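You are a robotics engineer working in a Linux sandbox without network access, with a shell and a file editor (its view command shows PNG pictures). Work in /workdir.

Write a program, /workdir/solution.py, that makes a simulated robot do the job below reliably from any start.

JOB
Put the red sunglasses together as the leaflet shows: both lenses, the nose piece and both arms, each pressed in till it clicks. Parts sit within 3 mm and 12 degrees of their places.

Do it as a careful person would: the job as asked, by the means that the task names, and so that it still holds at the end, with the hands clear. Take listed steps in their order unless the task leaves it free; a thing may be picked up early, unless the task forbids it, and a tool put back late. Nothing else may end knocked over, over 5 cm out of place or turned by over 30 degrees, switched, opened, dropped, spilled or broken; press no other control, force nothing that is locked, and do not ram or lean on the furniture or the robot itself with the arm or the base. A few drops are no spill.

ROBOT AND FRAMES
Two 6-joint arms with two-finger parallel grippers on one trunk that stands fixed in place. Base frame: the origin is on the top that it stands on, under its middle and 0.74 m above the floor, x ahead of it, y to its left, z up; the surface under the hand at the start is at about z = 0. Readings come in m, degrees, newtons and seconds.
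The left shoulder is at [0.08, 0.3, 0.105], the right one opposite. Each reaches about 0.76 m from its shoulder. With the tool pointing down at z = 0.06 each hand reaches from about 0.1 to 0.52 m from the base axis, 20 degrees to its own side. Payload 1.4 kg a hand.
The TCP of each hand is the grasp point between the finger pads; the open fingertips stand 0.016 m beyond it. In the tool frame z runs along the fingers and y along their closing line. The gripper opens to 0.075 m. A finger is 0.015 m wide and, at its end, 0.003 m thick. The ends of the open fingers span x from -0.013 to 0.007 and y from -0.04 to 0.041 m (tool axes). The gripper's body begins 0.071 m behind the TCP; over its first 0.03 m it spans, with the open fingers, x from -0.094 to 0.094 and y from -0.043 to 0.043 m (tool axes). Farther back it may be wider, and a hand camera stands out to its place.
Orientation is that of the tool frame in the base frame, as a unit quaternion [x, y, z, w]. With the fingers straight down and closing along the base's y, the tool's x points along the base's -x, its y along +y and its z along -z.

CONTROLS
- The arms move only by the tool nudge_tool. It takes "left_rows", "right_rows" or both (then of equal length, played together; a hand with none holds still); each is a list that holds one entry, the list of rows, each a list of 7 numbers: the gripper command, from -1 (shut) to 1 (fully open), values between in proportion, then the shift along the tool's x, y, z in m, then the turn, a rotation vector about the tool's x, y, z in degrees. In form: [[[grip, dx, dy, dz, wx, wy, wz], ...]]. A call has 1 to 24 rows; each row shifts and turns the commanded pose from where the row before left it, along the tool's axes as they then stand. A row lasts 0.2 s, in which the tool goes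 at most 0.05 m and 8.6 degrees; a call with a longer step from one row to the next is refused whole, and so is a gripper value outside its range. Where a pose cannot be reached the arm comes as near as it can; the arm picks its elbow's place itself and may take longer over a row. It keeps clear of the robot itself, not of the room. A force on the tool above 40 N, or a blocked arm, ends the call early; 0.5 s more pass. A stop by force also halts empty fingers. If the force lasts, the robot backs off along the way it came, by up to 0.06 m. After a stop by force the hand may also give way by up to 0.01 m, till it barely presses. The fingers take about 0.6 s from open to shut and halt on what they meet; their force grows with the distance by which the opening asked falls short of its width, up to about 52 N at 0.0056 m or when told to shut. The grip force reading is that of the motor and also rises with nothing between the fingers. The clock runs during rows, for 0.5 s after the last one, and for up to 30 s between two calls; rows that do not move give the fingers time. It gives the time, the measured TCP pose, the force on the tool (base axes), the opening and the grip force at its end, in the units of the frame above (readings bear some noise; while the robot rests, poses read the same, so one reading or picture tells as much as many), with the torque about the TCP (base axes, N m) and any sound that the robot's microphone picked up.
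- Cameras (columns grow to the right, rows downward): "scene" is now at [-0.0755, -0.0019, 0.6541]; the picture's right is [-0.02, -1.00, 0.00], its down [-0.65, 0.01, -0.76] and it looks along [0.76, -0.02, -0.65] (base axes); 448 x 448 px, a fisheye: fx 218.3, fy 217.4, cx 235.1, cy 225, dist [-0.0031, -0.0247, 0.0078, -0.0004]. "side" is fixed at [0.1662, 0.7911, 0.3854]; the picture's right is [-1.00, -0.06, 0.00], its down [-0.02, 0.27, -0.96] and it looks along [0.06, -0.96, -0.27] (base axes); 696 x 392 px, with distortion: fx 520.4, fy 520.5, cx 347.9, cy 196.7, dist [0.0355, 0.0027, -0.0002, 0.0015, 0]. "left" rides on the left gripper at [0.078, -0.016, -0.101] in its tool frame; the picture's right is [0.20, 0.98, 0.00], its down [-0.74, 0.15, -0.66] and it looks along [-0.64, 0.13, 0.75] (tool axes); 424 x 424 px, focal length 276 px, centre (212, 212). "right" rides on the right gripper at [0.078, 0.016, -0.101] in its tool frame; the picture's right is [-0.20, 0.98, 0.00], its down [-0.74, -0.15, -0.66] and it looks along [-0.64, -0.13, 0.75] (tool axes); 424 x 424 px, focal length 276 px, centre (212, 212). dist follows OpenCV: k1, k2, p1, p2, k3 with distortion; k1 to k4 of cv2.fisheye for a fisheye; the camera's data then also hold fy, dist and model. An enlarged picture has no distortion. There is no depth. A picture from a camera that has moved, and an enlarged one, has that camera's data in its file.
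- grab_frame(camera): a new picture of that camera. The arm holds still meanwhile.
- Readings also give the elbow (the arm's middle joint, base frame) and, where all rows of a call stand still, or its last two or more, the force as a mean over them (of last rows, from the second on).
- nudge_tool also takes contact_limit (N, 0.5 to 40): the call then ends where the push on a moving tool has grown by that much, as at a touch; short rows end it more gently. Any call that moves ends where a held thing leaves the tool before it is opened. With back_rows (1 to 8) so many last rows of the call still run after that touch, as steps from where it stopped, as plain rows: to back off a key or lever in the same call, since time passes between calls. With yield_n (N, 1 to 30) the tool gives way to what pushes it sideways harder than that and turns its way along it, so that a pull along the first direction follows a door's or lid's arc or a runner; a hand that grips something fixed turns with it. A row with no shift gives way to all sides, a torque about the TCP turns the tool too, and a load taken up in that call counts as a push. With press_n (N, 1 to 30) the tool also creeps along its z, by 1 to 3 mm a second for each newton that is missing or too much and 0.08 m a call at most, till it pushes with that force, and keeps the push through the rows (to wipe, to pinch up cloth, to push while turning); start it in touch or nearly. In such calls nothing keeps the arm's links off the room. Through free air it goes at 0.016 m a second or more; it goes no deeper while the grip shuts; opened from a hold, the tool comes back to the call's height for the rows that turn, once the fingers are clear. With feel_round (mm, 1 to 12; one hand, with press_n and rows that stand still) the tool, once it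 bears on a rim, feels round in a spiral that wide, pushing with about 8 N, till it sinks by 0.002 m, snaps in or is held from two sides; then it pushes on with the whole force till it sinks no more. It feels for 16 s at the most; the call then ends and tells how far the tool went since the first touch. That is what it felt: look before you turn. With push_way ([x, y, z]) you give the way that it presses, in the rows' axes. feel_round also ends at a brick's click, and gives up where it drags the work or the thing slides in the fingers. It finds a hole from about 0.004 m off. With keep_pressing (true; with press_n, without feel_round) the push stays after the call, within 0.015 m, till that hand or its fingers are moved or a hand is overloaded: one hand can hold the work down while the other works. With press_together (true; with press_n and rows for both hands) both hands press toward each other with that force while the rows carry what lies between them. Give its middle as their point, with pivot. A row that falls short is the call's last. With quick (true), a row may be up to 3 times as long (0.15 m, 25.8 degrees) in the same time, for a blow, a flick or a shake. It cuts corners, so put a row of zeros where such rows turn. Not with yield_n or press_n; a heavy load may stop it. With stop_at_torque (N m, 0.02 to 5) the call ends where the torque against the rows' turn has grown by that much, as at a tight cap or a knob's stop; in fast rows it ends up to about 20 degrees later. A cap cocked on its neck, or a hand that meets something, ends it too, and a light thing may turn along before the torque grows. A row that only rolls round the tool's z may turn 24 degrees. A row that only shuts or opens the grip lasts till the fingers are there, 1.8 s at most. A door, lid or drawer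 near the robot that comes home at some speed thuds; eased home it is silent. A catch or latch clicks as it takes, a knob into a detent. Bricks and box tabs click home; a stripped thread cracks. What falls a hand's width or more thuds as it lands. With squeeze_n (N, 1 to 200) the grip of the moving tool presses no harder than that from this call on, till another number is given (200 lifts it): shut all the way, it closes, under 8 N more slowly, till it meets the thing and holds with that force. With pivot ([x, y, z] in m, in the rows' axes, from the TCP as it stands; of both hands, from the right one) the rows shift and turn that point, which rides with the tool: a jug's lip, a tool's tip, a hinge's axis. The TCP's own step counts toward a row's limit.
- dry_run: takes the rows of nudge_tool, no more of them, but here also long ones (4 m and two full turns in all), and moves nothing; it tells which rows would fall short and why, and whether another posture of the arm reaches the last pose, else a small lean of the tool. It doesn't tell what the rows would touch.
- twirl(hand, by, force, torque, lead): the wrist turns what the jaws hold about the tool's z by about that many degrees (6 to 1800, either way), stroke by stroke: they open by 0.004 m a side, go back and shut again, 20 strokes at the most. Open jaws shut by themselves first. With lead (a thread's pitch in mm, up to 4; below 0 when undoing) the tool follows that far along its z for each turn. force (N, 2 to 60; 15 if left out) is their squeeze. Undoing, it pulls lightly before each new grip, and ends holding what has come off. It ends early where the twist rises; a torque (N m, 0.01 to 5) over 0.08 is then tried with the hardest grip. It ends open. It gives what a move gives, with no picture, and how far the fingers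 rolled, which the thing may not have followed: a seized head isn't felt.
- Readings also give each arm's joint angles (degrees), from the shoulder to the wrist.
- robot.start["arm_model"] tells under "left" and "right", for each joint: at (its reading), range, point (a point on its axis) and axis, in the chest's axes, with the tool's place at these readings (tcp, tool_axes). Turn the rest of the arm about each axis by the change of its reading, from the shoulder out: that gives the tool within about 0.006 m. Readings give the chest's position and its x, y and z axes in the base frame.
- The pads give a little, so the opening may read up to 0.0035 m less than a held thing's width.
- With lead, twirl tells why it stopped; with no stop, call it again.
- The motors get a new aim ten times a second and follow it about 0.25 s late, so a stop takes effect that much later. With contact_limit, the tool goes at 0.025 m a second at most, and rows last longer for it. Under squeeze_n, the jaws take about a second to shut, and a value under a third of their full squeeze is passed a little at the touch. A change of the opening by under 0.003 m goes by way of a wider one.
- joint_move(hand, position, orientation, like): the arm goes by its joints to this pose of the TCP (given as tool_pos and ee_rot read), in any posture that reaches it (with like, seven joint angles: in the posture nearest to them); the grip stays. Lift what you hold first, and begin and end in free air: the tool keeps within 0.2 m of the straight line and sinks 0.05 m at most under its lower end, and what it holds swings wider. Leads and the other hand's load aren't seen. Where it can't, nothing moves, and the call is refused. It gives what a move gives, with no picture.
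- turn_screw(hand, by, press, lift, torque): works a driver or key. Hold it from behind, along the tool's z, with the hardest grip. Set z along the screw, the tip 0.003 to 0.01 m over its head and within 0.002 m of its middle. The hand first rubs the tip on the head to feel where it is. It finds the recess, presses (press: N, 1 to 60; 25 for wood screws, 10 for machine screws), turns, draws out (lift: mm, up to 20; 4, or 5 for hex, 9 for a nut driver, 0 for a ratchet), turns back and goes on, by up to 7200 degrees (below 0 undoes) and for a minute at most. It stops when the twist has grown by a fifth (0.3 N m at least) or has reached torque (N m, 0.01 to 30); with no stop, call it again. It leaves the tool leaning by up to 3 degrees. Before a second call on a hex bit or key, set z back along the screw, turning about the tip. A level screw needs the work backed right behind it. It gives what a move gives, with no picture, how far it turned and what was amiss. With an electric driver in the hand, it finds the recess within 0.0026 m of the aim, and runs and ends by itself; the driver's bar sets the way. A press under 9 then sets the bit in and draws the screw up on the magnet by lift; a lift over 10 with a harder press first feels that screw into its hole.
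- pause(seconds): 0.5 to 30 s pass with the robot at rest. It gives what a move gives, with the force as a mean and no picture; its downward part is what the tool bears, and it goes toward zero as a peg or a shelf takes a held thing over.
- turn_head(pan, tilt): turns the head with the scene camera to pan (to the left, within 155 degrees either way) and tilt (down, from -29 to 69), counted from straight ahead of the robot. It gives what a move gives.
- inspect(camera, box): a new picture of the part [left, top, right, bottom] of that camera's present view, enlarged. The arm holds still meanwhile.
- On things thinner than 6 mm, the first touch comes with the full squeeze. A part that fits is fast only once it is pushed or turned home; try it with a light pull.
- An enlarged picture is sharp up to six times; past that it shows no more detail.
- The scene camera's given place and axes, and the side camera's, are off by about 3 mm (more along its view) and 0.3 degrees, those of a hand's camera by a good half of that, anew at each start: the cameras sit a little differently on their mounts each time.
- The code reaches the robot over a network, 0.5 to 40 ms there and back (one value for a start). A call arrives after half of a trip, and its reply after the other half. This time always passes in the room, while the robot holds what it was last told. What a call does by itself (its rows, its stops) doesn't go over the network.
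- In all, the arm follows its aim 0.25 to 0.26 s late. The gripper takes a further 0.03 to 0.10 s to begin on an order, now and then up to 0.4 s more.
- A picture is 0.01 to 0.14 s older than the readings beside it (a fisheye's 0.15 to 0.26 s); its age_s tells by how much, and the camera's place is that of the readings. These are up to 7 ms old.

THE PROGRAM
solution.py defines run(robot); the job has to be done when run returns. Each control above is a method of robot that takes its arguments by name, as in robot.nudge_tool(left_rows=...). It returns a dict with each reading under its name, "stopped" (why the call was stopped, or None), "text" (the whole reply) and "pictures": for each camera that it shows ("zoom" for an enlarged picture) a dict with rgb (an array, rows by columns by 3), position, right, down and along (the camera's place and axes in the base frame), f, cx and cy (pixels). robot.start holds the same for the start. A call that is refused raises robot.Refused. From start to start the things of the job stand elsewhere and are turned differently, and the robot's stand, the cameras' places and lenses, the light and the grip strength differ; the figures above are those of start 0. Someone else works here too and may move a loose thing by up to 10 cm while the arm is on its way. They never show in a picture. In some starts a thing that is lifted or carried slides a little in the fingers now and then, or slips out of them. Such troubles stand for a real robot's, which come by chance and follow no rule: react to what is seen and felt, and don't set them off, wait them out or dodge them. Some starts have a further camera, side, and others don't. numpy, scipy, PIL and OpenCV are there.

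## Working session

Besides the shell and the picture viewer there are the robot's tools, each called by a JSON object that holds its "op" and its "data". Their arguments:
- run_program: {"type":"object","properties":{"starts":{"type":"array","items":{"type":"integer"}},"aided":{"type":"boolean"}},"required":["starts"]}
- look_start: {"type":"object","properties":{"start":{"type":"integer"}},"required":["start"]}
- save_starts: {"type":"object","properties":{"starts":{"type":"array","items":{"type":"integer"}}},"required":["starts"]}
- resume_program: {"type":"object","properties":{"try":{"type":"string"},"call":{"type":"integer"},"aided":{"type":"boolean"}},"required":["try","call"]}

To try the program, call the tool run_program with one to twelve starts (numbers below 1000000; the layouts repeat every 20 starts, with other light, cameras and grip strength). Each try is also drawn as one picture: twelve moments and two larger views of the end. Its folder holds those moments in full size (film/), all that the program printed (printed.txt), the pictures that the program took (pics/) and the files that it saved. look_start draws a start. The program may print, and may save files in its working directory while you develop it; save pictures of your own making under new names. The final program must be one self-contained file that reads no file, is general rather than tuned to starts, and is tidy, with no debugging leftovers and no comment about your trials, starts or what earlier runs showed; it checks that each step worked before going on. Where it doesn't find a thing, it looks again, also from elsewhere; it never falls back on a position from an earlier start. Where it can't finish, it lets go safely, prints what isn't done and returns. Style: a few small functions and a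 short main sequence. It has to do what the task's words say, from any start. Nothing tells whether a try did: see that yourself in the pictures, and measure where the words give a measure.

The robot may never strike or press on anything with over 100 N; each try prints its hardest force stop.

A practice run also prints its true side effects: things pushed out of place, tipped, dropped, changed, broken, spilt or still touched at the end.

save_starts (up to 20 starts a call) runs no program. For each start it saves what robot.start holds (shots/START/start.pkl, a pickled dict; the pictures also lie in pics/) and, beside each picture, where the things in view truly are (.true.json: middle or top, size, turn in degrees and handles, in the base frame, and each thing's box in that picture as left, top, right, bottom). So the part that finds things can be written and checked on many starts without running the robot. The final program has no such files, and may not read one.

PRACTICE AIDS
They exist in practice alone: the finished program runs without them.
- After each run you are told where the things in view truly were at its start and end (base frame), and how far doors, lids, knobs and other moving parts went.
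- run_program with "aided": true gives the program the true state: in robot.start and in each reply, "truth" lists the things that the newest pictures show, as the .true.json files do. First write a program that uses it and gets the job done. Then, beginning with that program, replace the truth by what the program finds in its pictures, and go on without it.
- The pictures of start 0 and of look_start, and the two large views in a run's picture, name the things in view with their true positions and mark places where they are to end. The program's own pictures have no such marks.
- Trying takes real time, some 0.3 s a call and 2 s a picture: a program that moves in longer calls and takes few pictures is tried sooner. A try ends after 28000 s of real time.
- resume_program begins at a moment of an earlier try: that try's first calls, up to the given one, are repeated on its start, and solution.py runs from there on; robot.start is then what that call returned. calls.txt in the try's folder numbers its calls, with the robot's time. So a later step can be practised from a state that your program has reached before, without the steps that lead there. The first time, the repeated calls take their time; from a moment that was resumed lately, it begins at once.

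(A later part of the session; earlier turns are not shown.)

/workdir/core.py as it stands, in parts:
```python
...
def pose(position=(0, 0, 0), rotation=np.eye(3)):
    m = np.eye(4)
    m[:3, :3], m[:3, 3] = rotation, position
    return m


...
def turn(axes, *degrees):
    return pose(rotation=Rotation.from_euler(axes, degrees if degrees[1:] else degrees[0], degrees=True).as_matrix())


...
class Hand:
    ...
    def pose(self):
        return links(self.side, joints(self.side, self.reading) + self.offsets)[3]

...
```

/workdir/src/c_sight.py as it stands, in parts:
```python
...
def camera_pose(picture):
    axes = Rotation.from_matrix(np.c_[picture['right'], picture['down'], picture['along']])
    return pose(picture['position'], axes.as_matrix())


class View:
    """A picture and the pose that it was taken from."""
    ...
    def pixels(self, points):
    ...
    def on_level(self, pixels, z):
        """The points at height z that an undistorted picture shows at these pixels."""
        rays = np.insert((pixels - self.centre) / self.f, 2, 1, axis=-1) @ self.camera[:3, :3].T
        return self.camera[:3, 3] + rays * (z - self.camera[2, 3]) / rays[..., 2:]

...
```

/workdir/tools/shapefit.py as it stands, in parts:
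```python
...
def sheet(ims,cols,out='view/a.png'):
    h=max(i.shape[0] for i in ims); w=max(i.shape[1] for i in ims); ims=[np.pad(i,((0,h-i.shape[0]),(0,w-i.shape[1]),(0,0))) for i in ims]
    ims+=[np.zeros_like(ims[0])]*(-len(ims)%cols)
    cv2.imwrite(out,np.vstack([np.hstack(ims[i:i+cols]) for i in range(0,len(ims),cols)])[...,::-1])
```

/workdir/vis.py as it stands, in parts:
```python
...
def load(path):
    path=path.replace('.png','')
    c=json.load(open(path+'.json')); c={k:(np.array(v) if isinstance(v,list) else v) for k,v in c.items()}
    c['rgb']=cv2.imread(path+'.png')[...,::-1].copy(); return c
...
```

{"op": "run_program", "data": {"starts": [0,1,2,3,4,5,6,7,8,9,10,11], "aided": true}}

```text
start 0: the program ran to its end; ended at 1 s after 8 calls; force stops 0; side effects: none; picture: runs/017_start0/film.png
truly, at the start (base frame, m): dark lens middle [0.194, 0.07, 0.024], turned -90.0 degrees; sunglasses arm middle [0.297, 0.062, 0.08], turned -90.0 degrees; dark lens middle [0.194, -0.23, 0.024], turned -90.0 degrees; sunglasses arm middle [0.297, -0.218, 0.08], turned -90.0 degrees; nose piece middle [0.322, -0.156, 0.015], turned -29.0 degrees; green work board middle [0.284, -0.08, 0.019], turned -90.0 degrees; sunglasses frame middle [0.224, -0.08, 0.016], turned -90.0 degrees; leaflet middle [0.58, -0.054, 0.133], turned -90.0 degrees; folded grey t-shirt middle [0.1, 0.598, 0.029], turned -89.0 degrees; folded grey t-shirt middle [0.107, 0.601, 0.009], turned -91.0 degrees
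truly, at the end (base frame, m): dark lens middle [0.194, 0.07, 0.024], turned -90.0 degrees; sunglasses arm middle [0.297, 0.062, 0.08], turned -90.0 degrees; dark lens middle [0.194, -0.23, 0.024], turned -90.0 degrees; sunglasses arm middle [0.297, -0.218, 0.08], turned -90.0 degrees; nose piece middle [0.322, -0.156, 0.015], turned -29.0 degrees; green work board middle [0.284, -0.08, 0.019], turned -90.0 degrees; sunglasses frame middle [0.224, -0.08, 0.016], turned -90.0 degrees; leaflet middle [0.58, -0.054, 0.133], turned -90.0 degrees; folded grey t-shirt middle [0.1, 0.598, 0.029], turned -89.0 degrees; folded grey t-shirt middle [0.107, 0.601, 0.009], turned -91.0 degrees

start 1: the program ran to its end; ended at 2 s after 8 calls; force stops 0; side effects: none; picture: runs/017_start1/film.png
truly, at the start (base frame, m): dark lens middle [0.244, 0.12, 0.024], turned -90.0 degrees; sunglasses arm middle [0.347, 0.112, 0.08], turned -90.0 degrees; dark lens middle [0.244, -0.18, 0.024], turned -90.0 degrees; sunglasses arm middle [0.347, -0.168, 0.08], turned -90.0 degrees; nose piece middle [0.334, 0.031, 0.015], turned 95.0 degrees; green work board middle [0.334, -0.03, 0.019], turned -90.0 degrees; leaflet middle [0.618, -0.068, 0.133], turned -90.0 degrees; sunglasses frame middle [0.274, -0.03, 0.016], turned -90.0 degrees; folded grey t-shirt middle [0.15, 0.648, 0.029], turned -89.0 degrees
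truly, at the end (base frame, m): dark lens middle [0.244, 0.12, 0.024], turned -90.0 degrees; sunglasses arm middle [0.347, 0.112, 0.08], turned -90.0 degrees; dark lens middle [0.244, -0.18, 0.024], turned -90.0 degrees; sunglasses arm middle [0.347, -0.168, 0.08], turned -90.0 degrees; nose piece middle [0.334, 0.031, 0.015], turned 95.0 degrees; green work board middle [0.334, -0.03, 0.019], turned -90.0 degrees; leaflet middle [0.618, -0.068, 0.133], turned -90.0 degrees; sunglasses frame middle [0.274, -0.03, 0.016], turned -90.0 degrees; folded grey t-shirt middle [0.15, 0.648, 0.029], turned -89.0 degrees

start 2: the program ran to its end; ended at 1 s after 8 calls; force stops 0; side effects: none; picture: runs/017_start2/film.png
truly, at the start (base frame, m): dark lens middle [0.194, 0.07, 0.024], turned -90.0 degrees; sunglasses arm middle [0.297, 0.062, 0.08], turned -90.0 degrees; dark lens middle [0.194, -0.23, 0.024], turned -90.0 degrees; sunglasses arm middle [0.297, -0.218, 0.08], turned -90.0 degrees; nose piece middle [0.305, -0.306, 0.015], turned -146.0 degrees; green work board middle [0.284, -0.08, 0.019], turned -90.0 degrees; leaflet middle [0.57, -0.064, 0.133], turned -92.0 degrees; sunglasses frame middle [0.224, -0.08, 0.016], turned -90.0 degrees; folded grey t-shirt middle [0.1, 0.598, 0.029], turned -89.0 degrees; folded grey t-shirt middle [0.107, 0.601, 0.009], turned -91.0 degrees
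truly, at the end (base frame, m): dark lens middle [0.194, 0.07, 0.024], turned -90.0 degrees; sunglasses arm middle [0.297, 0.062, 0.08], turned -90.0 degrees; dark lens middle [0.194, -0.23, 0.024], turned -90.0 degrees; sunglasses arm middle [0.297, -0.218, 0.08], turned -90.0 degrees; nose piece middle [0.305, -0.306, 0.015], turned -146.0 degrees; green work board middle [0.284, -0.08, 0.019], turned -90.0 degrees; leaflet middle [0.57, -0.064, 0.133], turned -92.0 degrees; sunglasses frame middle [0.224, -0.08, 0.016], turned -90.0 degrees; folded grey t-shirt middle [0.1, 0.598, 0.029], turned -89.0 degrees; folded grey t-shirt middle [0.107, 0.601, 0.009], turned -91.0 degrees

start 3: the program ran to its end; ended at 2 s after 8 calls; force stops 0; side effects: none; picture: runs/017_start3/film.png
truly, at the start (base frame, m): dark lens middle [0.244, 0.22, 0.024], turned -90.0 degrees; sunglasses arm middle [0.347, 0.212, 0.08], turned -90.0 degrees; dark lens middle [0.244, -0.08, 0.024], turned -90.0 degrees; sunglasses arm middle [0.347, -0.068, 0.08], turned -90.0 degrees; nose piece middle [0.064, 0.056, 0.007], turned -128.0 degrees; green work board middle [0.334, 0.07, 0.019], turned -90.0 degrees; sunglasses frame middle [0.274, 0.07, 0.016], turned -90.0 degrees; leaflet middle [0.635, 0.065, 0.133], turned -89.0 degrees
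truly, at the end (base frame, m): dark lens middle [0.244, 0.22, 0.024], turned -90.0 degrees; sunglasses arm middle [0.347, 0.212, 0.08], turned -90.0 degrees; dark lens middle [0.244, -0.08, 0.024], turned -90.0 degrees; sunglasses arm middle [0.347, -0.068, 0.08], turned -90.0 degrees; nose piece middle [0.064, 0.056, 0.007], turned -128.0 degrees; green work board middle [0.334, 0.07, 0.019], turned -90.0 degrees; sunglasses frame middle [0.274, 0.07, 0.016], turned -90.0 degrees; leaflet middle [0.635, 0.065, 0.133], turned -89.0 degrees

start 4: the program ran to its end; ended at 1 s after 8 calls; force stops 0; side effects: none; picture: runs/017_start4/film.png
truly, at the start (base frame, m): dark lens middle [0.244, 0.22, 0.024], turned -90.0 degrees; sunglasses arm middle [0.347, 0.212, 0.08], turned -90.0 degrees; dark lens middle [0.244, -0.08, 0.024], turned -90.0 degrees; sunglasses arm middle [0.347, -0.068, 0.08], turned -90.0 degrees; nose piece middle [0.39, -0.159, 0.015], turned -42.0 degrees; green work board middle [0.334, 0.07, 0.019], turned -90.0 degrees; sunglasses frame middle [0.274, 0.07, 0.016], turned -90.0 degrees; leaflet middle [0.631, 0.044, 0.133], turned -88.0 degrees
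truly, at the end (base frame, m): dark lens middle [0.244, 0.22, 0.024], turned -90.0 degrees; sunglasses arm middle [0.347, 0.212, 0.08], turned -90.0 degrees; dark lens middle [0.244, -0.08, 0.024], turned -90.0 degrees; sunglasses arm middle [0.347, -0.068, 0.08], turned -90.0 degrees; nose piece middle [0.39, -0.159, 0.015], turned -42.0 degrees; green work board middle [0.334, 0.07, 0.019], turned -90.0 degrees; sunglasses frame middle [0.274, 0.07, 0.016], turned -90.0 degrees; leaflet middle [0.631, 0.044, 0.133], turned -88.0 degrees

start 5: the program ran to its end; ended at 1 s after 8 calls; force stops 0; side effects: none; picture: runs/017_start5/film.png
truly, at the start (base frame, m): dark lens middle [0.244, 0.17, 0.024], turned -90.0 degrees; sunglasses arm middle [0.347, 0.162, 0.08], turned -90.0 degrees; dark lens middle [0.244, -0.13, 0.024], turned -90.0 degrees; sunglasses arm middle [0.347, -0.118, 0.08], turned -90.0 degrees; nose piece middle [0.414, 0.052, 0.015], turned 126.0 degrees; leaflet middle [0.627, 0.129, 0.133], turned -92.0 degrees; green work board middle [0.334, 0.02, 0.019], turned -90.0 degrees; sunglasses frame middle [0.274, 0.02, 0.016], turned -90.0 degrees
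truly, at the end (base frame, m): dark lens middle [0.244, 0.17, 0.024], turned -90.0 degrees; sunglasses arm middle [0.347, 0.162, 0.08], turned -90.0 degrees; dark lens middle [0.244, -0.13, 0.024], turned -90.0 degrees; sunglasses arm middle [0.347, -0.118, 0.08], turned -90.0 degrees; nose piece middle [0.414, 0.052, 0.015], turned 126.0 degrees; leaflet middle [0.627, 0.129, 0.133], turned -92.0 degrees; green work board middle [0.334, 0.02, 0.019], turned -90.0 degrees; sunglasses frame middle [0.274, 0.02, 0.016], turned -90.0 degrees

start 6: the program ran to its end; ended at 1 s after 8 calls; force stops 0; side effects: none; picture: runs/017_start6/film.png
truly, at the start (base frame, m): dark lens middle [0.244, 0.12, 0.024], turned -90.0 degrees; sunglasses arm middle [0.347, 0.112, 0.08], turned -90.0 degrees; dark lens middle [0.244, -0.18, 0.024], turned -90.0 degrees; sunglasses arm middle [0.347, -0.168, 0.08], turned -90.0 degrees; nose piece middle [0.417, 0.093, 0.015], turned 151.0 degrees; green work board middle [0.334, -0.03, 0.019], turned -90.0 degrees; sunglasses frame middle [0.274, -0.03, 0.016], turned -90.0 degrees; leaflet middle [0.628, -0.026, 0.133], turned -87.0 degrees; folded grey t-shirt middle [0.15, 0.648, 0.029], turned -89.0 degrees
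truly, at the end (base frame, m): dark lens middle [0.244, 0.12, 0.024], turned -90.0 degrees; sunglasses arm middle [0.347, 0.112, 0.08], turned -90.0 degrees; dark lens middle [0.244, -0.18, 0.024], turned -90.0 degrees; sunglasses arm middle [0.347, -0.168, 0.08], turned -90.0 degrees; nose piece middle [0.417, 0.093, 0.015], turned 151.0 degrees; green work board middle [0.334, -0.03, 0.019], turned -90.0 degrees; sunglasses frame middle [0.274, -0.03, 0.016], turned -90.0 degrees; leaflet middle [0.628, -0.026, 0.133], turned -87.0 degrees; folded grey t-shirt middle [0.15, 0.648, 0.029], turned -89.0 degrees

start 7: the program ran to its end; ended at 1 s after 8 calls; force stops 0; side effects: none; picture: runs/017_start7/film.png
truly, at the start (base frame, m): dark lens middle [0.244, 0.17, 0.024], turned -90.0 degrees; sunglasses arm middle [0.347, 0.162, 0.08], turned -90.0 degrees; dark lens middle [0.244, -0.13, 0.024], turned -90.0 degrees; sunglasses arm middle [0.347, -0.118, 0.08], turned -90.0 degrees; nose piece middle [0.396, -0.176, 0.015], turned -179.0 degrees; green work board middle [0.334, 0.02, 0.019], turned -90.0 degrees; sunglasses frame middle [0.274, 0.02, 0.016], turned -90.0 degrees; leaflet middle [0.617, -0.024, 0.133], turned -89.0 degrees
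truly, at the end (base frame, m): dark lens middle [0.244, 0.17, 0.024], turned -90.0 degrees; sunglasses arm middle [0.347, 0.162, 0.08], turned -90.0 degrees; dark lens middle [0.244, -0.13, 0.024], turned -90.0 degrees; sunglasses arm middle [0.347, -0.118, 0.08], turned -90.0 degrees; nose piece middle [0.396, -0.176, 0.015], turned -179.0 degrees; green work board middle [0.334, 0.02, 0.019], turned -90.0 degrees; sunglasses frame middle [0.274, 0.02, 0.016], turned -90.0 degrees; leaflet middle [0.617, -0.024, 0.133], turned -89.0 degrees

start 8: the program ran to its end; ended at 1 s after 8 calls; force stops 0; side effects: none; picture: runs/017_start8/film.png
truly, at the start (base frame, m): dark lens middle [0.194, 0.12, 0.024], turned -90.0 degrees; sunglasses arm middle [0.297, 0.112, 0.08], turned -90.0 degrees; dark lens middle [0.194, -0.18, 0.024], turned -90.0 degrees; sunglasses arm middle [0.297, -0.168, 0.08], turned -90.0 degrees; nose piece middle [0.14, 0.156, 0.015], turned 101.0 degrees; leaflet middle [0.571, 0.095, 0.133], turned -89.0 degrees; green work board middle [0.284, -0.03, 0.019], turned -90.0 degrees; sunglasses frame middle [0.224, -0.03, 0.016], turned -90.0 degrees
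truly, at the end (base frame, m): dark lens middle [0.194, 0.12, 0.024], turned -90.0 degrees; sunglasses arm middle [0.297, 0.112, 0.08], turned -90.0 degrees; dark lens middle [0.194, -0.18, 0.024], turned -90.0 degrees; sunglasses arm middle [0.297, -0.168, 0.08], turned -90.0 degrees; nose piece middle [0.14, 0.156, 0.015], turned 101.0 degrees; leaflet middle [0.571, 0.095, 0.133], turned -89.0 degrees; green work board middle [0.284, -0.03, 0.019], turned -90.0 degrees; sunglasses frame middle [0.224, -0.03, 0.016], turned -90.0 degrees

start 9: the program ran to its end; ended at 2 s after 8 calls; force stops 0; side effects: none; picture: runs/017_start9/film.png
truly, at the start (base frame, m): dark lens middle [0.194, 0.17, 0.024], turned -90.0 degrees; sunglasses arm middle [0.297, 0.162, 0.08], turned -90.0 degrees; dark lens middle [0.194, -0.13, 0.024], turned -90.0 degrees; sunglasses arm middle [0.297, -0.118, 0.08], turned -90.0 degrees; nose piece middle [0.346, 0.186, 0.015], turned -154.0 degrees; leaflet middle [0.58, -0.068, 0.133], turned -89.0 degrees; green work board middle [0.284, 0.02, 0.019], turned -90.0 degrees; sunglasses frame middle [0.224, 0.02, 0.016], turned -90.0 degrees
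truly, at the end (base frame, m): dark lens middle [0.194, 0.17, 0.024], turned -90.0 degrees; sunglasses arm middle [0.297, 0.162, 0.08], turned -90.0 degrees; dark lens middle [0.194, -0.13, 0.024], turned -90.0 degrees; sunglasses arm middle [0.297, -0.118, 0.08], turned -90.0 degrees; nose piece middle [0.346, 0.186, 0.015], turned -154.0 degrees; leaflet middle [0.58, -0.068, 0.133], turned -89.0 degrees; green work board middle [0.284, 0.02, 0.019], turned -90.0 degrees; sunglasses frame middle [0.224, 0.02, 0.016], turned -90.0 degrees

start 10: the program ran to its end; ended at 1 s after 8 calls; force stops 0; side effects: none; picture: runs/017_start10/film.png
truly, at the start (base frame, m): dark lens middle [0.244, 0.17, 0.024], turned -90.0 degrees; sunglasses arm middle [0.347, 0.162, 0.08], turned -90.0 degrees; dark lens middle [0.244, -0.13, 0.024], turned -90.0 degrees; sunglasses arm middle [0.347, -0.118, 0.08], turned -90.0 degrees; nose piece middle [0.296, -0.153, 0.015], turned 92.0 degrees; green work board middle [0.334, 0.02, 0.019], turned -90.0 degrees; sunglasses frame middle [0.274, 0.02, 0.016], turned -90.0 degrees; leaflet middle [0.627, 0.05, 0.133], turned -91.0 degrees
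truly, at the end (base frame, m): dark lens middle [0.244, 0.17, 0.024], turned -90.0 degrees; sunglasses arm middle [0.347, 0.162, 0.08], turned -90.0 degrees; dark lens middle [0.244, -0.13, 0.024], turned -90.0 degrees; sunglasses arm middle [0.347, -0.118, 0.08], turned -90.0 degrees; nose piece middle [0.296, -0.153, 0.015], turned 92.0 degrees; green work board middle [0.334, 0.02, 0.019], turned -90.0 degrees; sunglasses frame middle [0.274, 0.02, 0.016], turned -90.0 degrees; leaflet middle [0.627, 0.05, 0.133], turned -91.0 degrees

start 11: the program ran to its end; ended at 1 s after 8 calls; force stops 0; side effects: none; picture: runs/017_start11/film.png
truly, at the start (base frame, m): dark lens middle [0.244, 0.12, 0.024], turned -90.0 degrees; sunglasses arm middle [0.347, 0.112, 0.08], turned -90.0 degrees; dark lens middle [0.244, -0.18, 0.024], turned -90.0 degrees; sunglasses arm middle [0.347, -0.168, 0.08], turned -90.0 degrees; nose piece middle [0.156, -0.057, 0.01], turned 167.0 degrees; green work board middle [0.334, -0.03, 0.019], turned -90.0 degrees; sunglasses frame middle [0.274, -0.03, 0.016], turned -90.0 degrees; leaflet middle [0.617, 0.028, 0.133], turned -90.0 degrees; folded grey t-shirt middle [0.15, 0.648, 0.029], turned -89.0 degrees
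truly, at the end (base frame, m): dark lens middle [0.244, 0.12, 0.024], turned -90.0 degrees; sunglasses arm middle [0.347, 0.112, 0.08], turned -90.0 degrees; dark lens middle [0.244, -0.18, 0.024], turned -90.0 degrees; sunglasses arm middle [0.347, -0.168, 0.08], turned -90.0 degrees; nose piece middle [0.156, -0.057, 0.01], turned 167.0 degrees; green work board middle [0.334, -0.03, 0.019], turned -90.0 degrees; sunglasses frame middle [0.274, -0.03, 0.016], turned -90.0 degrees; leaflet middle [0.617, 0.028, 0.133], turned -90.0 degrees; folded grey t-shirt middle [0.15, 0.648, 0.029], turned -89.0 degrees
```

{"op": "run_program", "data": {"starts": [12,13,14,15,16,17,18,19], "aided": true}}

```text
start 12: the program ran to its end; ended at 1 s after 8 calls; force stops 0; side effects: none; picture: runs/018_start12/film.png
truly, at the start (base frame, m): dark lens middle [0.244, 0.07, 0.024], turned -90.0 degrees; sunglasses arm middle [0.347, 0.062, 0.08], turned -90.0 degrees; dark lens middle [0.244, -0.23, 0.024], turned -90.0 degrees; sunglasses arm middle [0.347, -0.218, 0.08], turned -90.0 degrees; nose piece middle [0.448, -0.239, 0.015], turned -12.0 degrees; green work board middle [0.334, -0.08, 0.019], turned -90.0 degrees; sunglasses frame middle [0.274, -0.08, 0.016], turned -90.0 degrees; leaflet middle [0.629, -0.041, 0.133], turned -89.0 degrees; folded grey t-shirt middle [0.15, 0.598, 0.029], turned -89.0 degrees; folded grey t-shirt middle [0.157, 0.601, 0.009], turned -91.0 degrees
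truly, at the end (base frame, m): dark lens middle [0.244, 0.07, 0.024], turned -90.0 degrees; sunglasses arm middle [0.347, 0.062, 0.08], turned -90.0 degrees; dark lens middle [0.244, -0.23, 0.024], turned -90.0 degrees; sunglasses arm middle [0.347, -0.218, 0.08], turned -90.0 degrees; nose piece middle [0.448, -0.239, 0.015], turned -12.0 degrees; green work board middle [0.334, -0.08, 0.019], turned -90.0 degrees; sunglasses frame middle [0.274, -0.08, 0.016], turned -90.0 degrees; leaflet middle [0.629, -0.041, 0.133], turned -89.0 degrees; folded grey t-shirt middle [0.15, 0.598, 0.029], turned -89.0 degrees; folded grey t-shirt middle [0.157, 0.601, 0.009], turned -91.0 degrees

start 13: the program ran to its end; ended at 2 s after 8 calls; force stops 0; side effects: none; picture: runs/018_start13/film.png
truly, at the start (base frame, m): dark lens middle [0.244, 0.12, 0.024], turned -90.0 degrees; sunglasses arm middle [0.347, 0.112, 0.08], turned -90.0 degrees; dark lens middle [0.244, -0.18, 0.024], turned -90.0 degrees; sunglasses arm middle [0.347, -0.168, 0.08], turned -90.0 degrees; nose piece middle [0.283, 0.208, 0.015], turned -69.0 degrees; green work board middle [0.334, -0.03, 0.019], turned -90.0 degrees; sunglasses frame middle [0.274, -0.03, 0.016], turned -90.0 degrees; leaflet middle [0.626, -0.067, 0.133], turned -91.0 degrees; folded grey t-shirt middle [0.15, 0.648, 0.029], turned -89.0 degrees
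truly, at the end (base frame, m): dark lens middle [0.244, 0.12, 0.024], turned -90.0 degrees; sunglasses arm middle [0.347, 0.112, 0.08], turned -90.0 degrees; dark lens middle [0.244, -0.18, 0.024], turned -90.0 degrees; sunglasses arm middle [0.347, -0.168, 0.08], turned -90.0 degrees; nose piece middle [0.283, 0.208, 0.015], turned -69.0 degrees; green work board middle [0.334, -0.03, 0.019], turned -90.0 degrees; sunglasses frame middle [0.274, -0.03, 0.016], turned -90.0 degrees; leaflet middle [0.626, -0.067, 0.133], turned -91.0 degrees; folded grey t-shirt middle [0.15, 0.648, 0.029], turned -89.0 degrees

start 14: the program ran to its end; ended at 1 s after 8 calls; force stops 0; side effects: none; picture: runs/018_start14/film.png
truly, at the start (base frame, m): dark lens middle [0.244, 0.12, 0.024], turned -90.0 degrees; sunglasses arm middle [0.347, 0.112, 0.08], turned -90.0 degrees; dark lens middle [0.244, -0.18, 0.024], turned -90.0 degrees; sunglasses arm middle [0.347, -0.168, 0.08], turned -90.0 degrees; nose piece middle [0.188, 0.181, 0.015], turned 145.0 degrees; green work board middle [0.334, -0.03, 0.019], turned -90.0 degrees; sunglasses frame middle [0.274, -0.03, 0.016], turned -90.0 degrees; leaflet middle [0.622, -0.048, 0.133], turned -92.0 degrees; folded grey t-shirt middle [0.15, 0.648, 0.029], turned -89.0 degrees
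truly, at the end (base frame, m): dark lens middle [0.244, 0.12, 0.024], turned -90.0 degrees; sunglasses arm middle [0.347, 0.112, 0.08], turned -90.0 degrees; dark lens middle [0.244, -0.18, 0.024], turned -90.0 degrees; sunglasses arm middle [0.347, -0.168, 0.08], turned -90.0 degrees; nose piece middle [0.188, 0.181, 0.015], turned 145.0 degrees; green work board middle [0.334, -0.03, 0.019], turned -90.0 degrees; sunglasses frame middle [0.274, -0.03, 0.016], turned -90.0 degrees; leaflet middle [0.622, -0.048, 0.133], turned -92.0 degrees; folded grey t-shirt middle [0.15, 0.648, 0.029], turned -89.0 degrees

start 15: the program ran to its end; ended at 1 s after 8 calls; force stops 0; side effects: none; picture: runs/018_start15/film.png
truly, at the start (base frame, m): dark lens middle [0.244, 0.17, 0.024], turned -90.0 degrees; sunglasses arm middle [0.347, 0.162, 0.08], turned -90.0 degrees; dark lens middle [0.244, -0.13, 0.024], turned -90.0 degrees; sunglasses arm middle [0.347, -0.118, 0.08], turned -90.0 degrees; nose piece middle [0.329, -0.011, 0.015], turned -35.0 degrees; green work board middle [0.334, 0.02, 0.019], turned -90.0 degrees; sunglasses frame middle [0.274, 0.02, 0.016], turned -90.0 degrees; leaflet middle [0.626, 0.05, 0.133], turned -92.0 degrees
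truly, at the end (base frame, m): dark lens middle [0.244, 0.17, 0.024], turned -90.0 degrees; sunglasses arm middle [0.347, 0.162, 0.08], turned -90.0 degrees; dark lens middle [0.244, -0.13, 0.024], turned -90.0 degrees; sunglasses arm middle [0.347, -0.118, 0.08], turned -90.0 degrees; nose piece middle [0.329, -0.011, 0.015], turned -35.0 degrees; green work board middle [0.334, 0.02, 0.019], turned -90.0 degrees; sunglasses frame middle [0.274, 0.02, 0.016], turned -90.0 degrees; leaflet middle [0.626, 0.05, 0.133], turned -92.0 degrees

start 16: the program ran to its end; ended at 1 s after 8 calls; force stops 0; side effects: none; picture: runs/018_start16/film.png
truly, at the start (base frame, m): dark lens middle [0.194, 0.12, 0.024], turned -90.0 degrees; sunglasses arm middle [0.297, 0.112, 0.08], turned -90.0 degrees; dark lens middle [0.194, -0.18, 0.024], turned -90.0 degrees; sunglasses arm middle [0.297, -0.168, 0.08], turned -90.0 degrees; nose piece middle [0.294, 0.145, 0.015], turned 5.0 degrees; leaflet middle [0.565, 0.075, 0.133], turned -89.0 degrees; green work board middle [0.284, -0.03, 0.019], turned -90.0 degrees; sunglasses frame middle [0.224, -0.03, 0.016], turned -90.0 degrees
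truly, at the end (base frame, m): dark lens middle [0.194, 0.12, 0.024], turned -90.0 degrees; sunglasses arm middle [0.297, 0.112, 0.08], turned -90.0 degrees; dark lens middle [0.194, -0.18, 0.024], turned -90.0 degrees; sunglasses arm middle [0.297, -0.168, 0.08], turned -90.0 degrees; nose piece middle [0.294, 0.145, 0.015], turned 5.0 degrees; leaflet middle [0.565, 0.075, 0.133], turned -89.0 degrees; green work board middle [0.284, -0.03, 0.019], turned -90.0 degrees; sunglasses frame middle [0.224, -0.03, 0.016], turned -90.0 degrees

start 17: the program ran to its end; ended at 1 s after 8 calls; force stops 0; side effects: none; picture: runs/018_start17/film.png
truly, at the start (base frame, m): dark lens middle [0.244, 0.07, 0.024], turned -90.0 degrees; sunglasses arm middle [0.347, 0.062, 0.08], turned -90.0 degrees; dark lens middle [0.244, -0.23, 0.024], turned -90.0 degrees; sunglasses arm middle [0.347, -0.218, 0.08], turned -90.0 degrees; nose piece middle [0.084, -0.041, 0.007], turned -3.0 degrees; green work board middle [0.334, -0.08, 0.019], turned -90.0 degrees; sunglasses frame middle [0.274, -0.08, 0.016], turned -90.0 degrees; leaflet middle [0.625, -0.084, 0.133], turned -92.0 degrees; folded grey t-shirt middle [0.15, 0.598, 0.029], turned -89.0 degrees; folded grey t-shirt middle [0.157, 0.601, 0.009], turned -91.0 degrees
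truly, at the end (base frame, m): dark lens middle [0.244, 0.07, 0.024], turned -90.0 degrees; sunglasses arm middle [0.347, 0.062, 0.08], turned -90.0 degrees; dark lens middle [0.244, -0.23, 0.024], turned -90.0 degrees; sunglasses arm middle [0.347, -0.218, 0.08], turned -90.0 degrees; nose piece middle [0.084, -0.041, 0.007], turned -3.0 degrees; green work board middle [0.334, -0.08, 0.019], turned -90.0 degrees; sunglasses frame middle [0.274, -0.08, 0.016], turned -90.0 degrees; leaflet middle [0.625, -0.084, 0.133], turned -92.0 degrees; folded grey t-shirt middle [0.15, 0.598, 0.029], turned -89.0 degrees; folded grey t-shirt middle [0.157, 0.601, 0.009], turned -91.0 degrees

start 18: the program ran to its end; ended at 2 s after 8 calls; force stops 0; side effects: none; picture: runs/018_start18/film.png
truly, at the start (base frame, m): dark lens middle [0.244, 0.12, 0.024], turned -90.0 degrees; sunglasses arm middle [0.347, 0.112, 0.08], turned -90.0 degrees; dark lens middle [0.244, -0.18, 0.024], turned -90.0 degrees; sunglasses arm middle [0.347, -0.168, 0.08], turned -90.0 degrees; nose piece middle [0.091, 0.078, 0.007], turned 115.0 degrees; green work board middle [0.334, -0.03, 0.019], turned -90.0 degrees; sunglasses frame middle [0.274, -0.03, 0.016], turned -90.0 degrees; leaflet middle [0.633, -0.044, 0.133], turned -92.0 degrees; folded grey t-shirt middle [0.15, 0.648, 0.029], turned -89.0 degrees
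truly, at the end (base frame, m): dark lens middle [0.244, 0.12, 0.024], turned -90.0 degrees; sunglasses arm middle [0.347, 0.112, 0.08], turned -90.0 degrees; dark lens middle [0.244, -0.18, 0.024], turned -90.0 degrees; sunglasses arm middle [0.347, -0.168, 0.08], turned -90.0 degrees; nose piece middle [0.091, 0.078, 0.007], turned 115.0 degrees; green work board middle [0.334, -0.03, 0.019], turned -90.0 degrees; sunglasses frame middle [0.274, -0.03, 0.016], turned -90.0 degrees; leaflet middle [0.633, -0.044, 0.133], turned -92.0 degrees; folded grey t-shirt middle [0.15, 0.648, 0.029], turned -89.0 degrees

start 19: the program ran to its end; ended at 1 s after 8 calls; force stops 0; side effects: none; picture: runs/018_start19/film.png
truly, at the start (base frame, m): dark lens middle [0.244, 0.12, 0.024], turned -90.0 degrees; sunglasses arm middle [0.347, 0.112, 0.08], turned -90.0 degrees; dark lens middle [0.244, -0.18, 0.024], turned -90.0 degrees; sunglasses arm middle [0.347, -0.168, 0.08], turned -90.0 degrees; nose piece middle [0.172, 0.054, 0.015], turned -32.0 degrees; green work board middle [0.334, -0.03, 0.019], turned -90.0 degrees; sunglasses frame middle [0.274, -0.03, 0.016], turned -90.0 degrees; leaflet middle [0.624, -0.064, 0.133], turned -91.0 degrees; folded grey t-shirt middle [0.15, 0.648, 0.029], turned -89.0 degrees; folded grey t-shirt middle [0.157, 0.651, 0.009], turned -91.0 degrees
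truly, at the end (base frame, m): dark lens middle [0.244, 0.12, 0.024], turned -90.0 degrees; sunglasses arm middle [0.347, 0.112, 0.08], turned -90.0 degrees; dark lens middle [0.244, -0.18, 0.024], turned -90.0 degrees; sunglasses arm middle [0.347, -0.168, 0.08], turned -90.0 degrees; nose piece middle [0.172, 0.054, 0.015], turned -32.0 degrees; green work board middle [0.334, -0.03, 0.019], turned -90.0 degrees; sunglasses frame middle [0.274, -0.03, 0.016], turned -90.0 degrees; leaflet middle [0.624, -0.064, 0.133], turned -91.0 degrees; folded grey t-shirt middle [0.15, 0.648, 0.029], turned -89.0 degrees; folded grey t-shirt middle [0.157, 0.651, 0.009], turned -91.0 degrees
```

```bash
cd /workdir; python - <<'E'
import sys; sys.path.insert(0,'tools')
from shapefit import *
import glob
ims=[]
for s in range(20):
    d=pickle.load(open(glob.glob(f'runs/01[78]_start{s}/survey.pkl')[0],'rb')); ims.append(d['whole']['rgb'][60:400,34:414])
    if s<2: print({k:v for k,v in d['whole'].items() if k!='rgb'},[round(t['f']) for t in d['tiles']])
sheet(ims,5)
E
```

```text
{'position': array([-0.1 ,  0.  ,  0.63]), 'right': array([ 0., -1.,  0.]), 'down': array([-0.88, -0.  , -0.47]), 'along': array([ 0.47,  0.  , -0.88]), 'f': 218.3, 'cx': 235.1, 'cy': 225.0, 'fy': 217.4, 'dist': array([-0.  , -0.02,  0.01, -0.  ]), 'model': 'fisheye', 'age_s': 0.252} [850, 926, 854, 964, 1050, 966]
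{'position': array([-0.1 , -0.  ,  0.63]), 'right': array([-0., -1.,  0.]), 'down': array([-0.88,  0.  , -0.47]), 'along': array([ 0.47, -0.  , -0.88]), 'f': 218.3, 'cx': 235.1, 'cy': 225.0, 'fy': 217.4, 'dist': array([-0.  , -0.02,  0.01, -0.  ]), 'model': 'fisheye', 'age_s': 0.161} [850, 919, 854, 975, 1050, 980]
```

View /workdir/view/a.png

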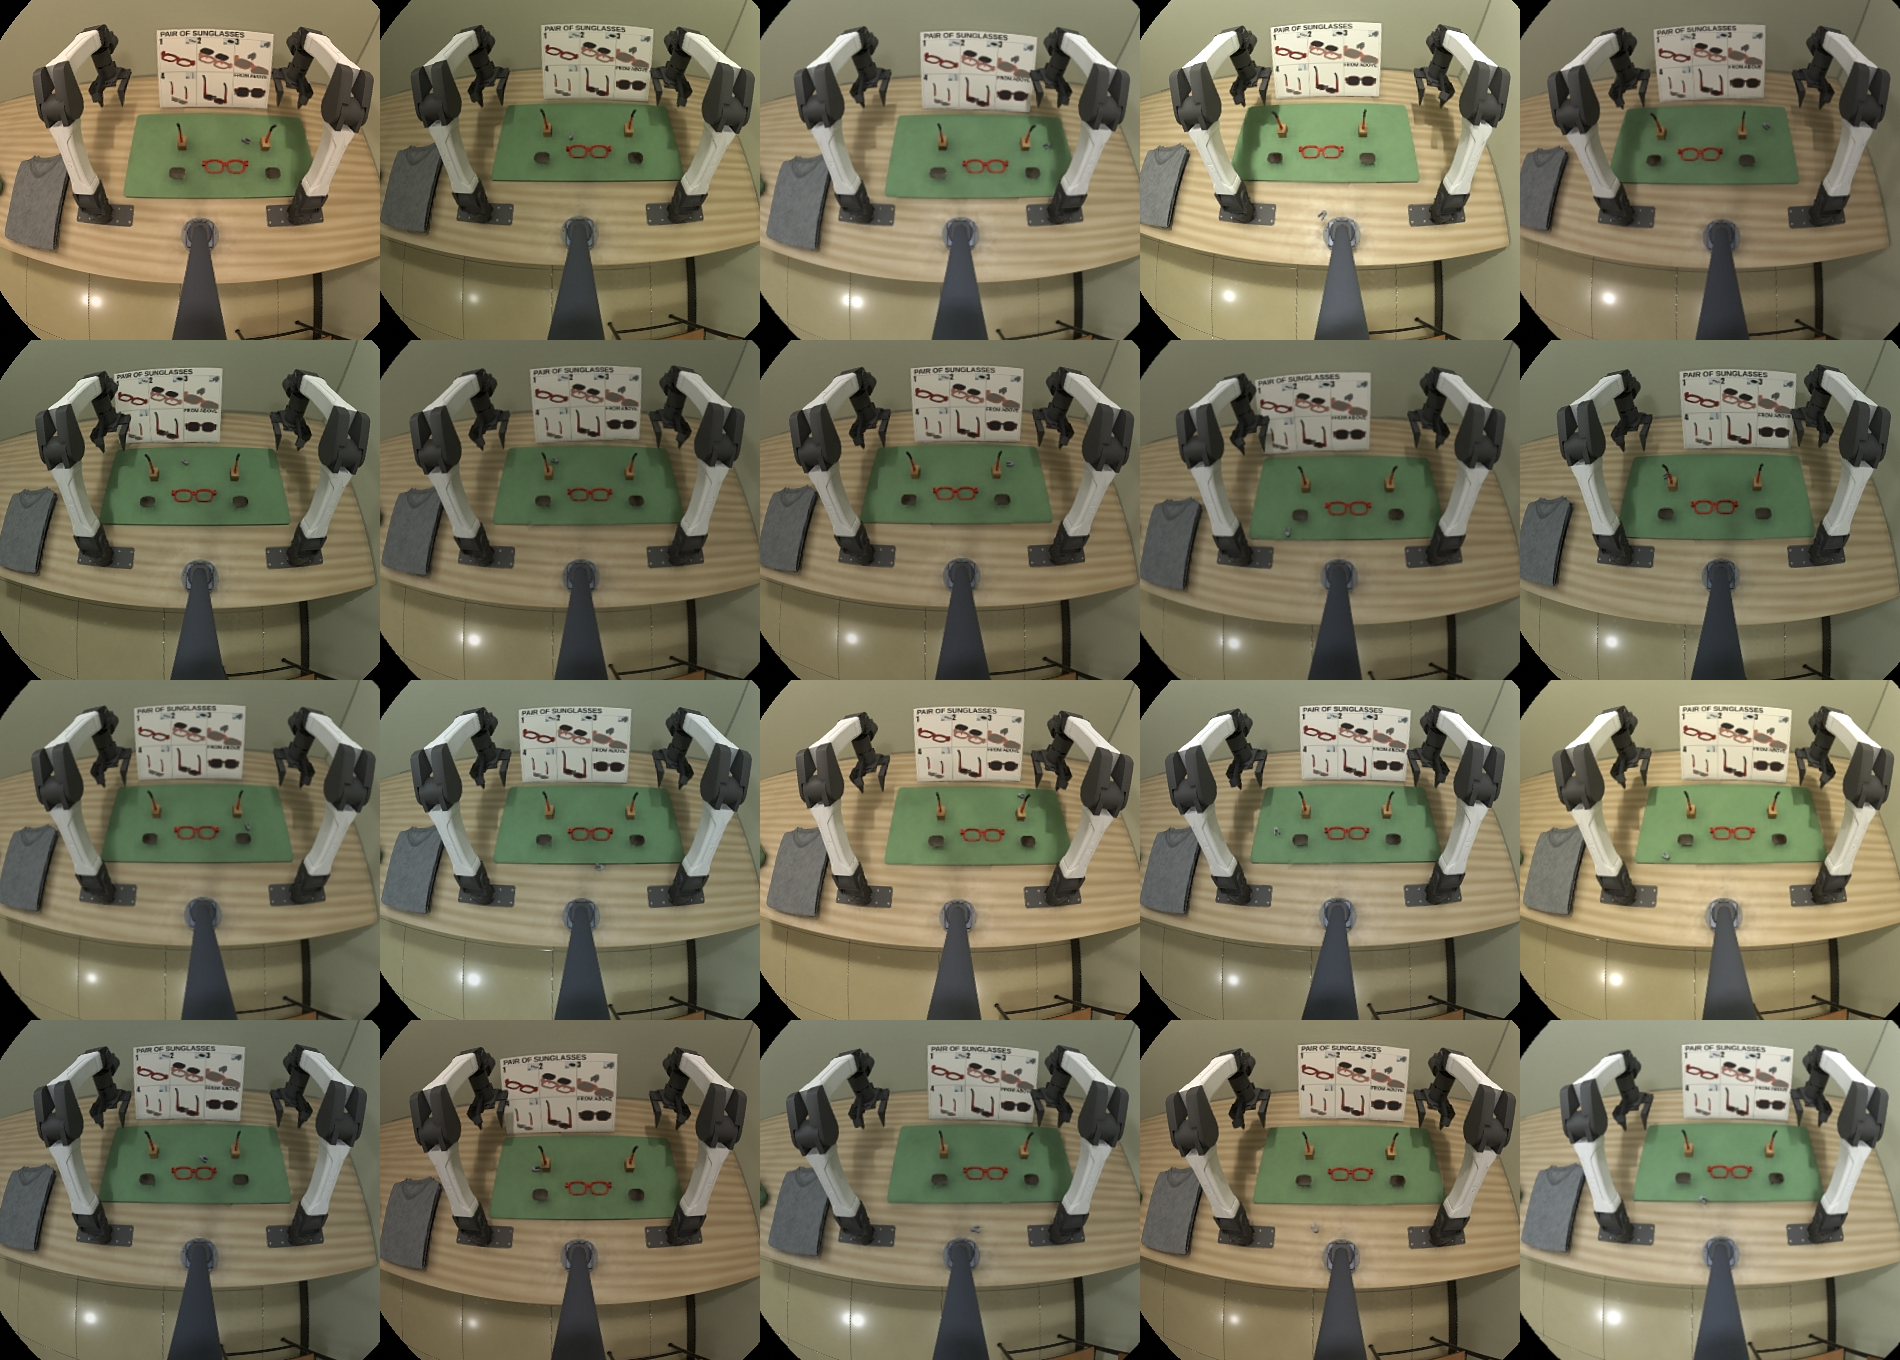

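```bash
cd /workdir && ls -ld --time-style=full-iso runs/01[5678]_start{15,0,1,2,3,11,12,19}/printed.txt 2>/dev/null | awk '{print $7,$9}'; cat > /tmp/a.py <<'E'
import sys; sys.path.insert(0,'/workdir/tools')
from shapefit import *
import glob
def mosaic(tiles,camera):
    down=pose(camera[:3,3],np.array([[0,-1,0],[-1,0,0],[0,0,-1.]]).T)@turn('x',30)
    pic=dict(rgb=np.zeros((720,1300,3),np.uint8),f=1000,cx=650,cy=360); whole=View(pic,down)
    pts=whole.on_level(np.moveaxis(np.mgrid[:720,:1300][::-1],0,-1).astype(float),0); best=np.zeros((720,1300))
    for t in tiles:
        v=View(t); at=v.pixels(pts).astype(np.float32); w=np.minimum(at,v.size-1-at).min(2); use=w>best; best=np.maximum(best,w)
        pic['rgb'][use]=cv2.remap(t['rgb'],at,None,cv2.INTER_LINEAR)[use]
    return View(pic,down)
ims=[]
for s in (3,9):
    d=pickle.load(open(glob.glob(f'runs/01[78]_start{s}/survey.pkl')[0],'rb')); ims.append(mosaic(d['tiles'],camera_pose(d['whole'])).picture['rgb'])
sheet(ims,1)
E
python /tmp/a.py
```

```text
20:59:41.378272554 runs/015_start15/printed.txt
21:01:52.934278103 runs/016_start15/printed.txt
21:52:13.784040362 runs/017_start0/printed.txt
21:51:49.746704629 runs/017_start1/printed.txt
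21:52:37.585093566 runs/017_start11/printed.txt
21:51:49.905919163 runs/017_start2/printed.txt
21:52:14.963272675 runs/017_start3/printed.txt
21:54:47.806412014 runs/018_start12/printed.txt
21:54:25.319641913 runs/018_start15/printed.txt
21:54:28.136988799 runs/018_start19/printed.txt
```

View /workdir/view/a.png

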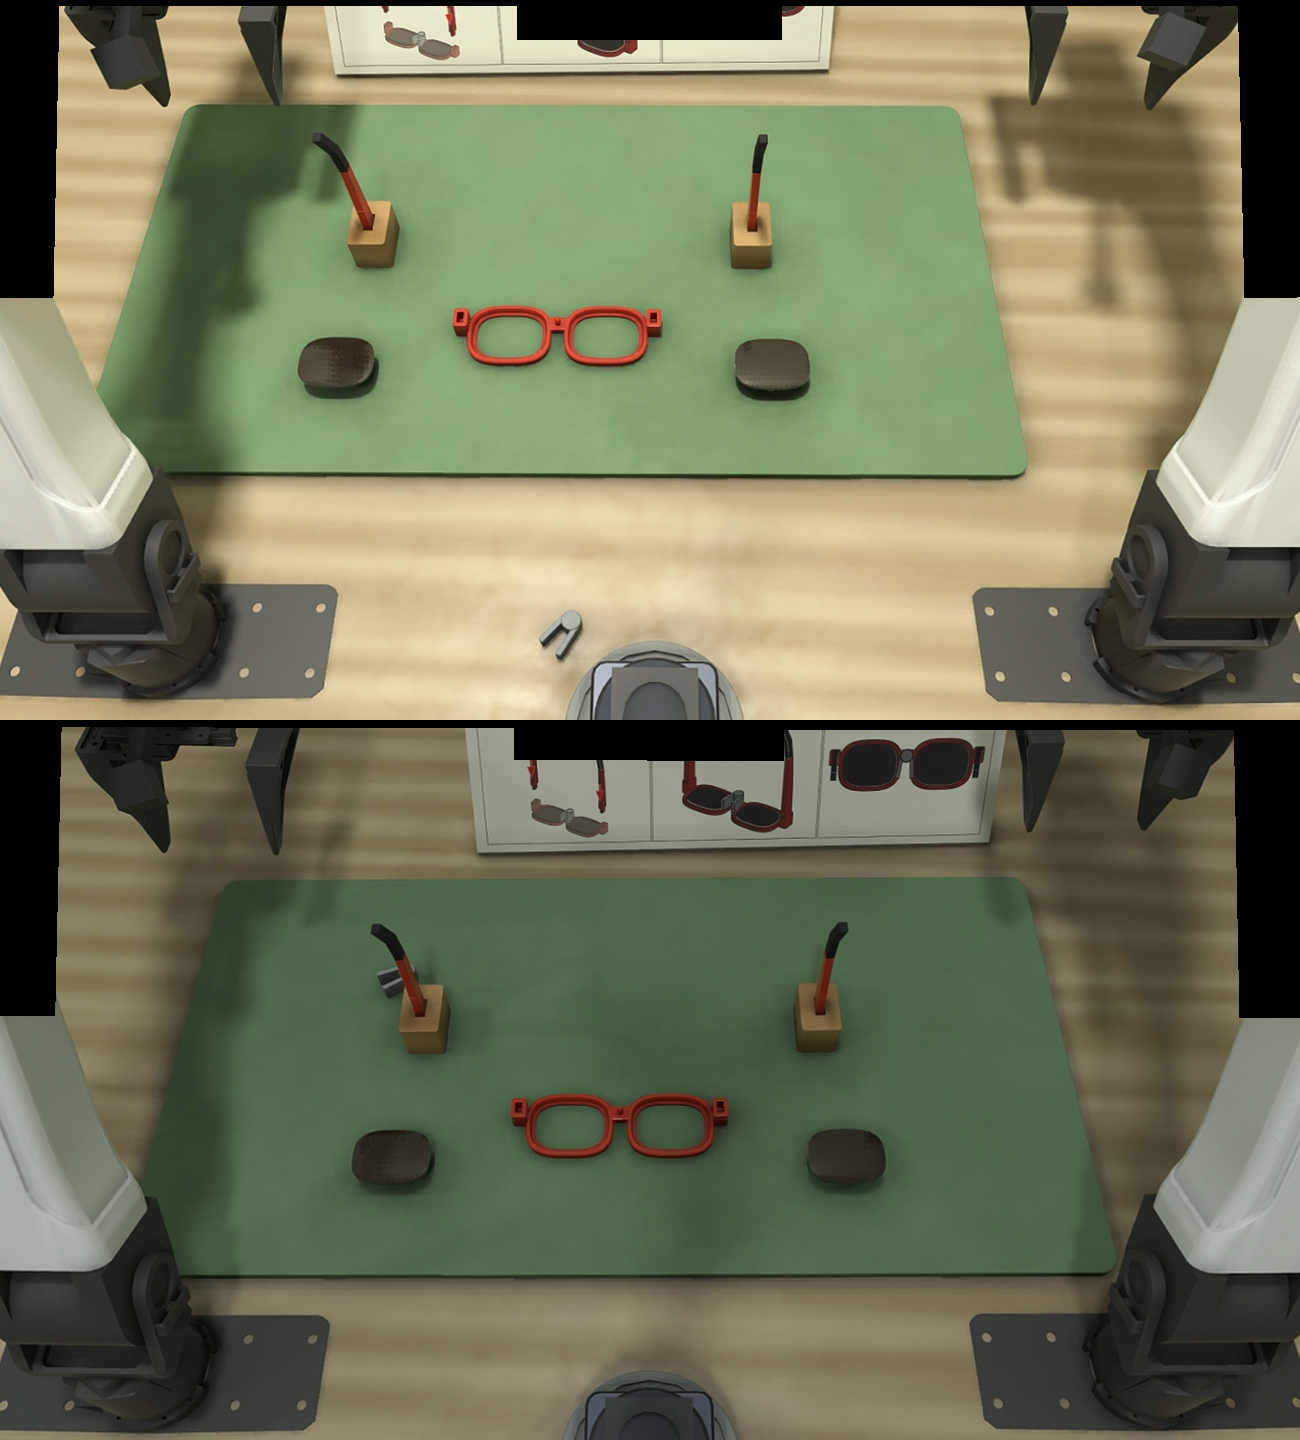

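```bash
cd /workdir && cat > /tmp/a.py <<'E'
import sys; sys.path.insert(0,'/workdir/tools')
from shapefit import *
ims=[]
for s in (0,3):
    st=pickle.load(open(f'shots/{s}/start.pkl','rb'))
    if 'side' not in st['pictures']: continue
    p=st['pictures']['side']; v=View(p); im=cv2.resize(p['rgb'],None,fx=2,fy=2,interpolation=cv2.INTER_CUBIC); print(p['position'])
    for x in (-50,0,50,450,500,550,600,650):
        for z in range(0,301,50):
            u=v.pixels(np.array([x,0,z])*MM)*2+.5; cv2.circle(im,tuple(int(a) for a in u),2,(255,0,255),-1)
    ims.append(im)
sheet(ims[:1],1)
E
python /tmp/a.py
```

```text
[0.17 0.79 0.39]
[-0.4   0.85  0.64]
```

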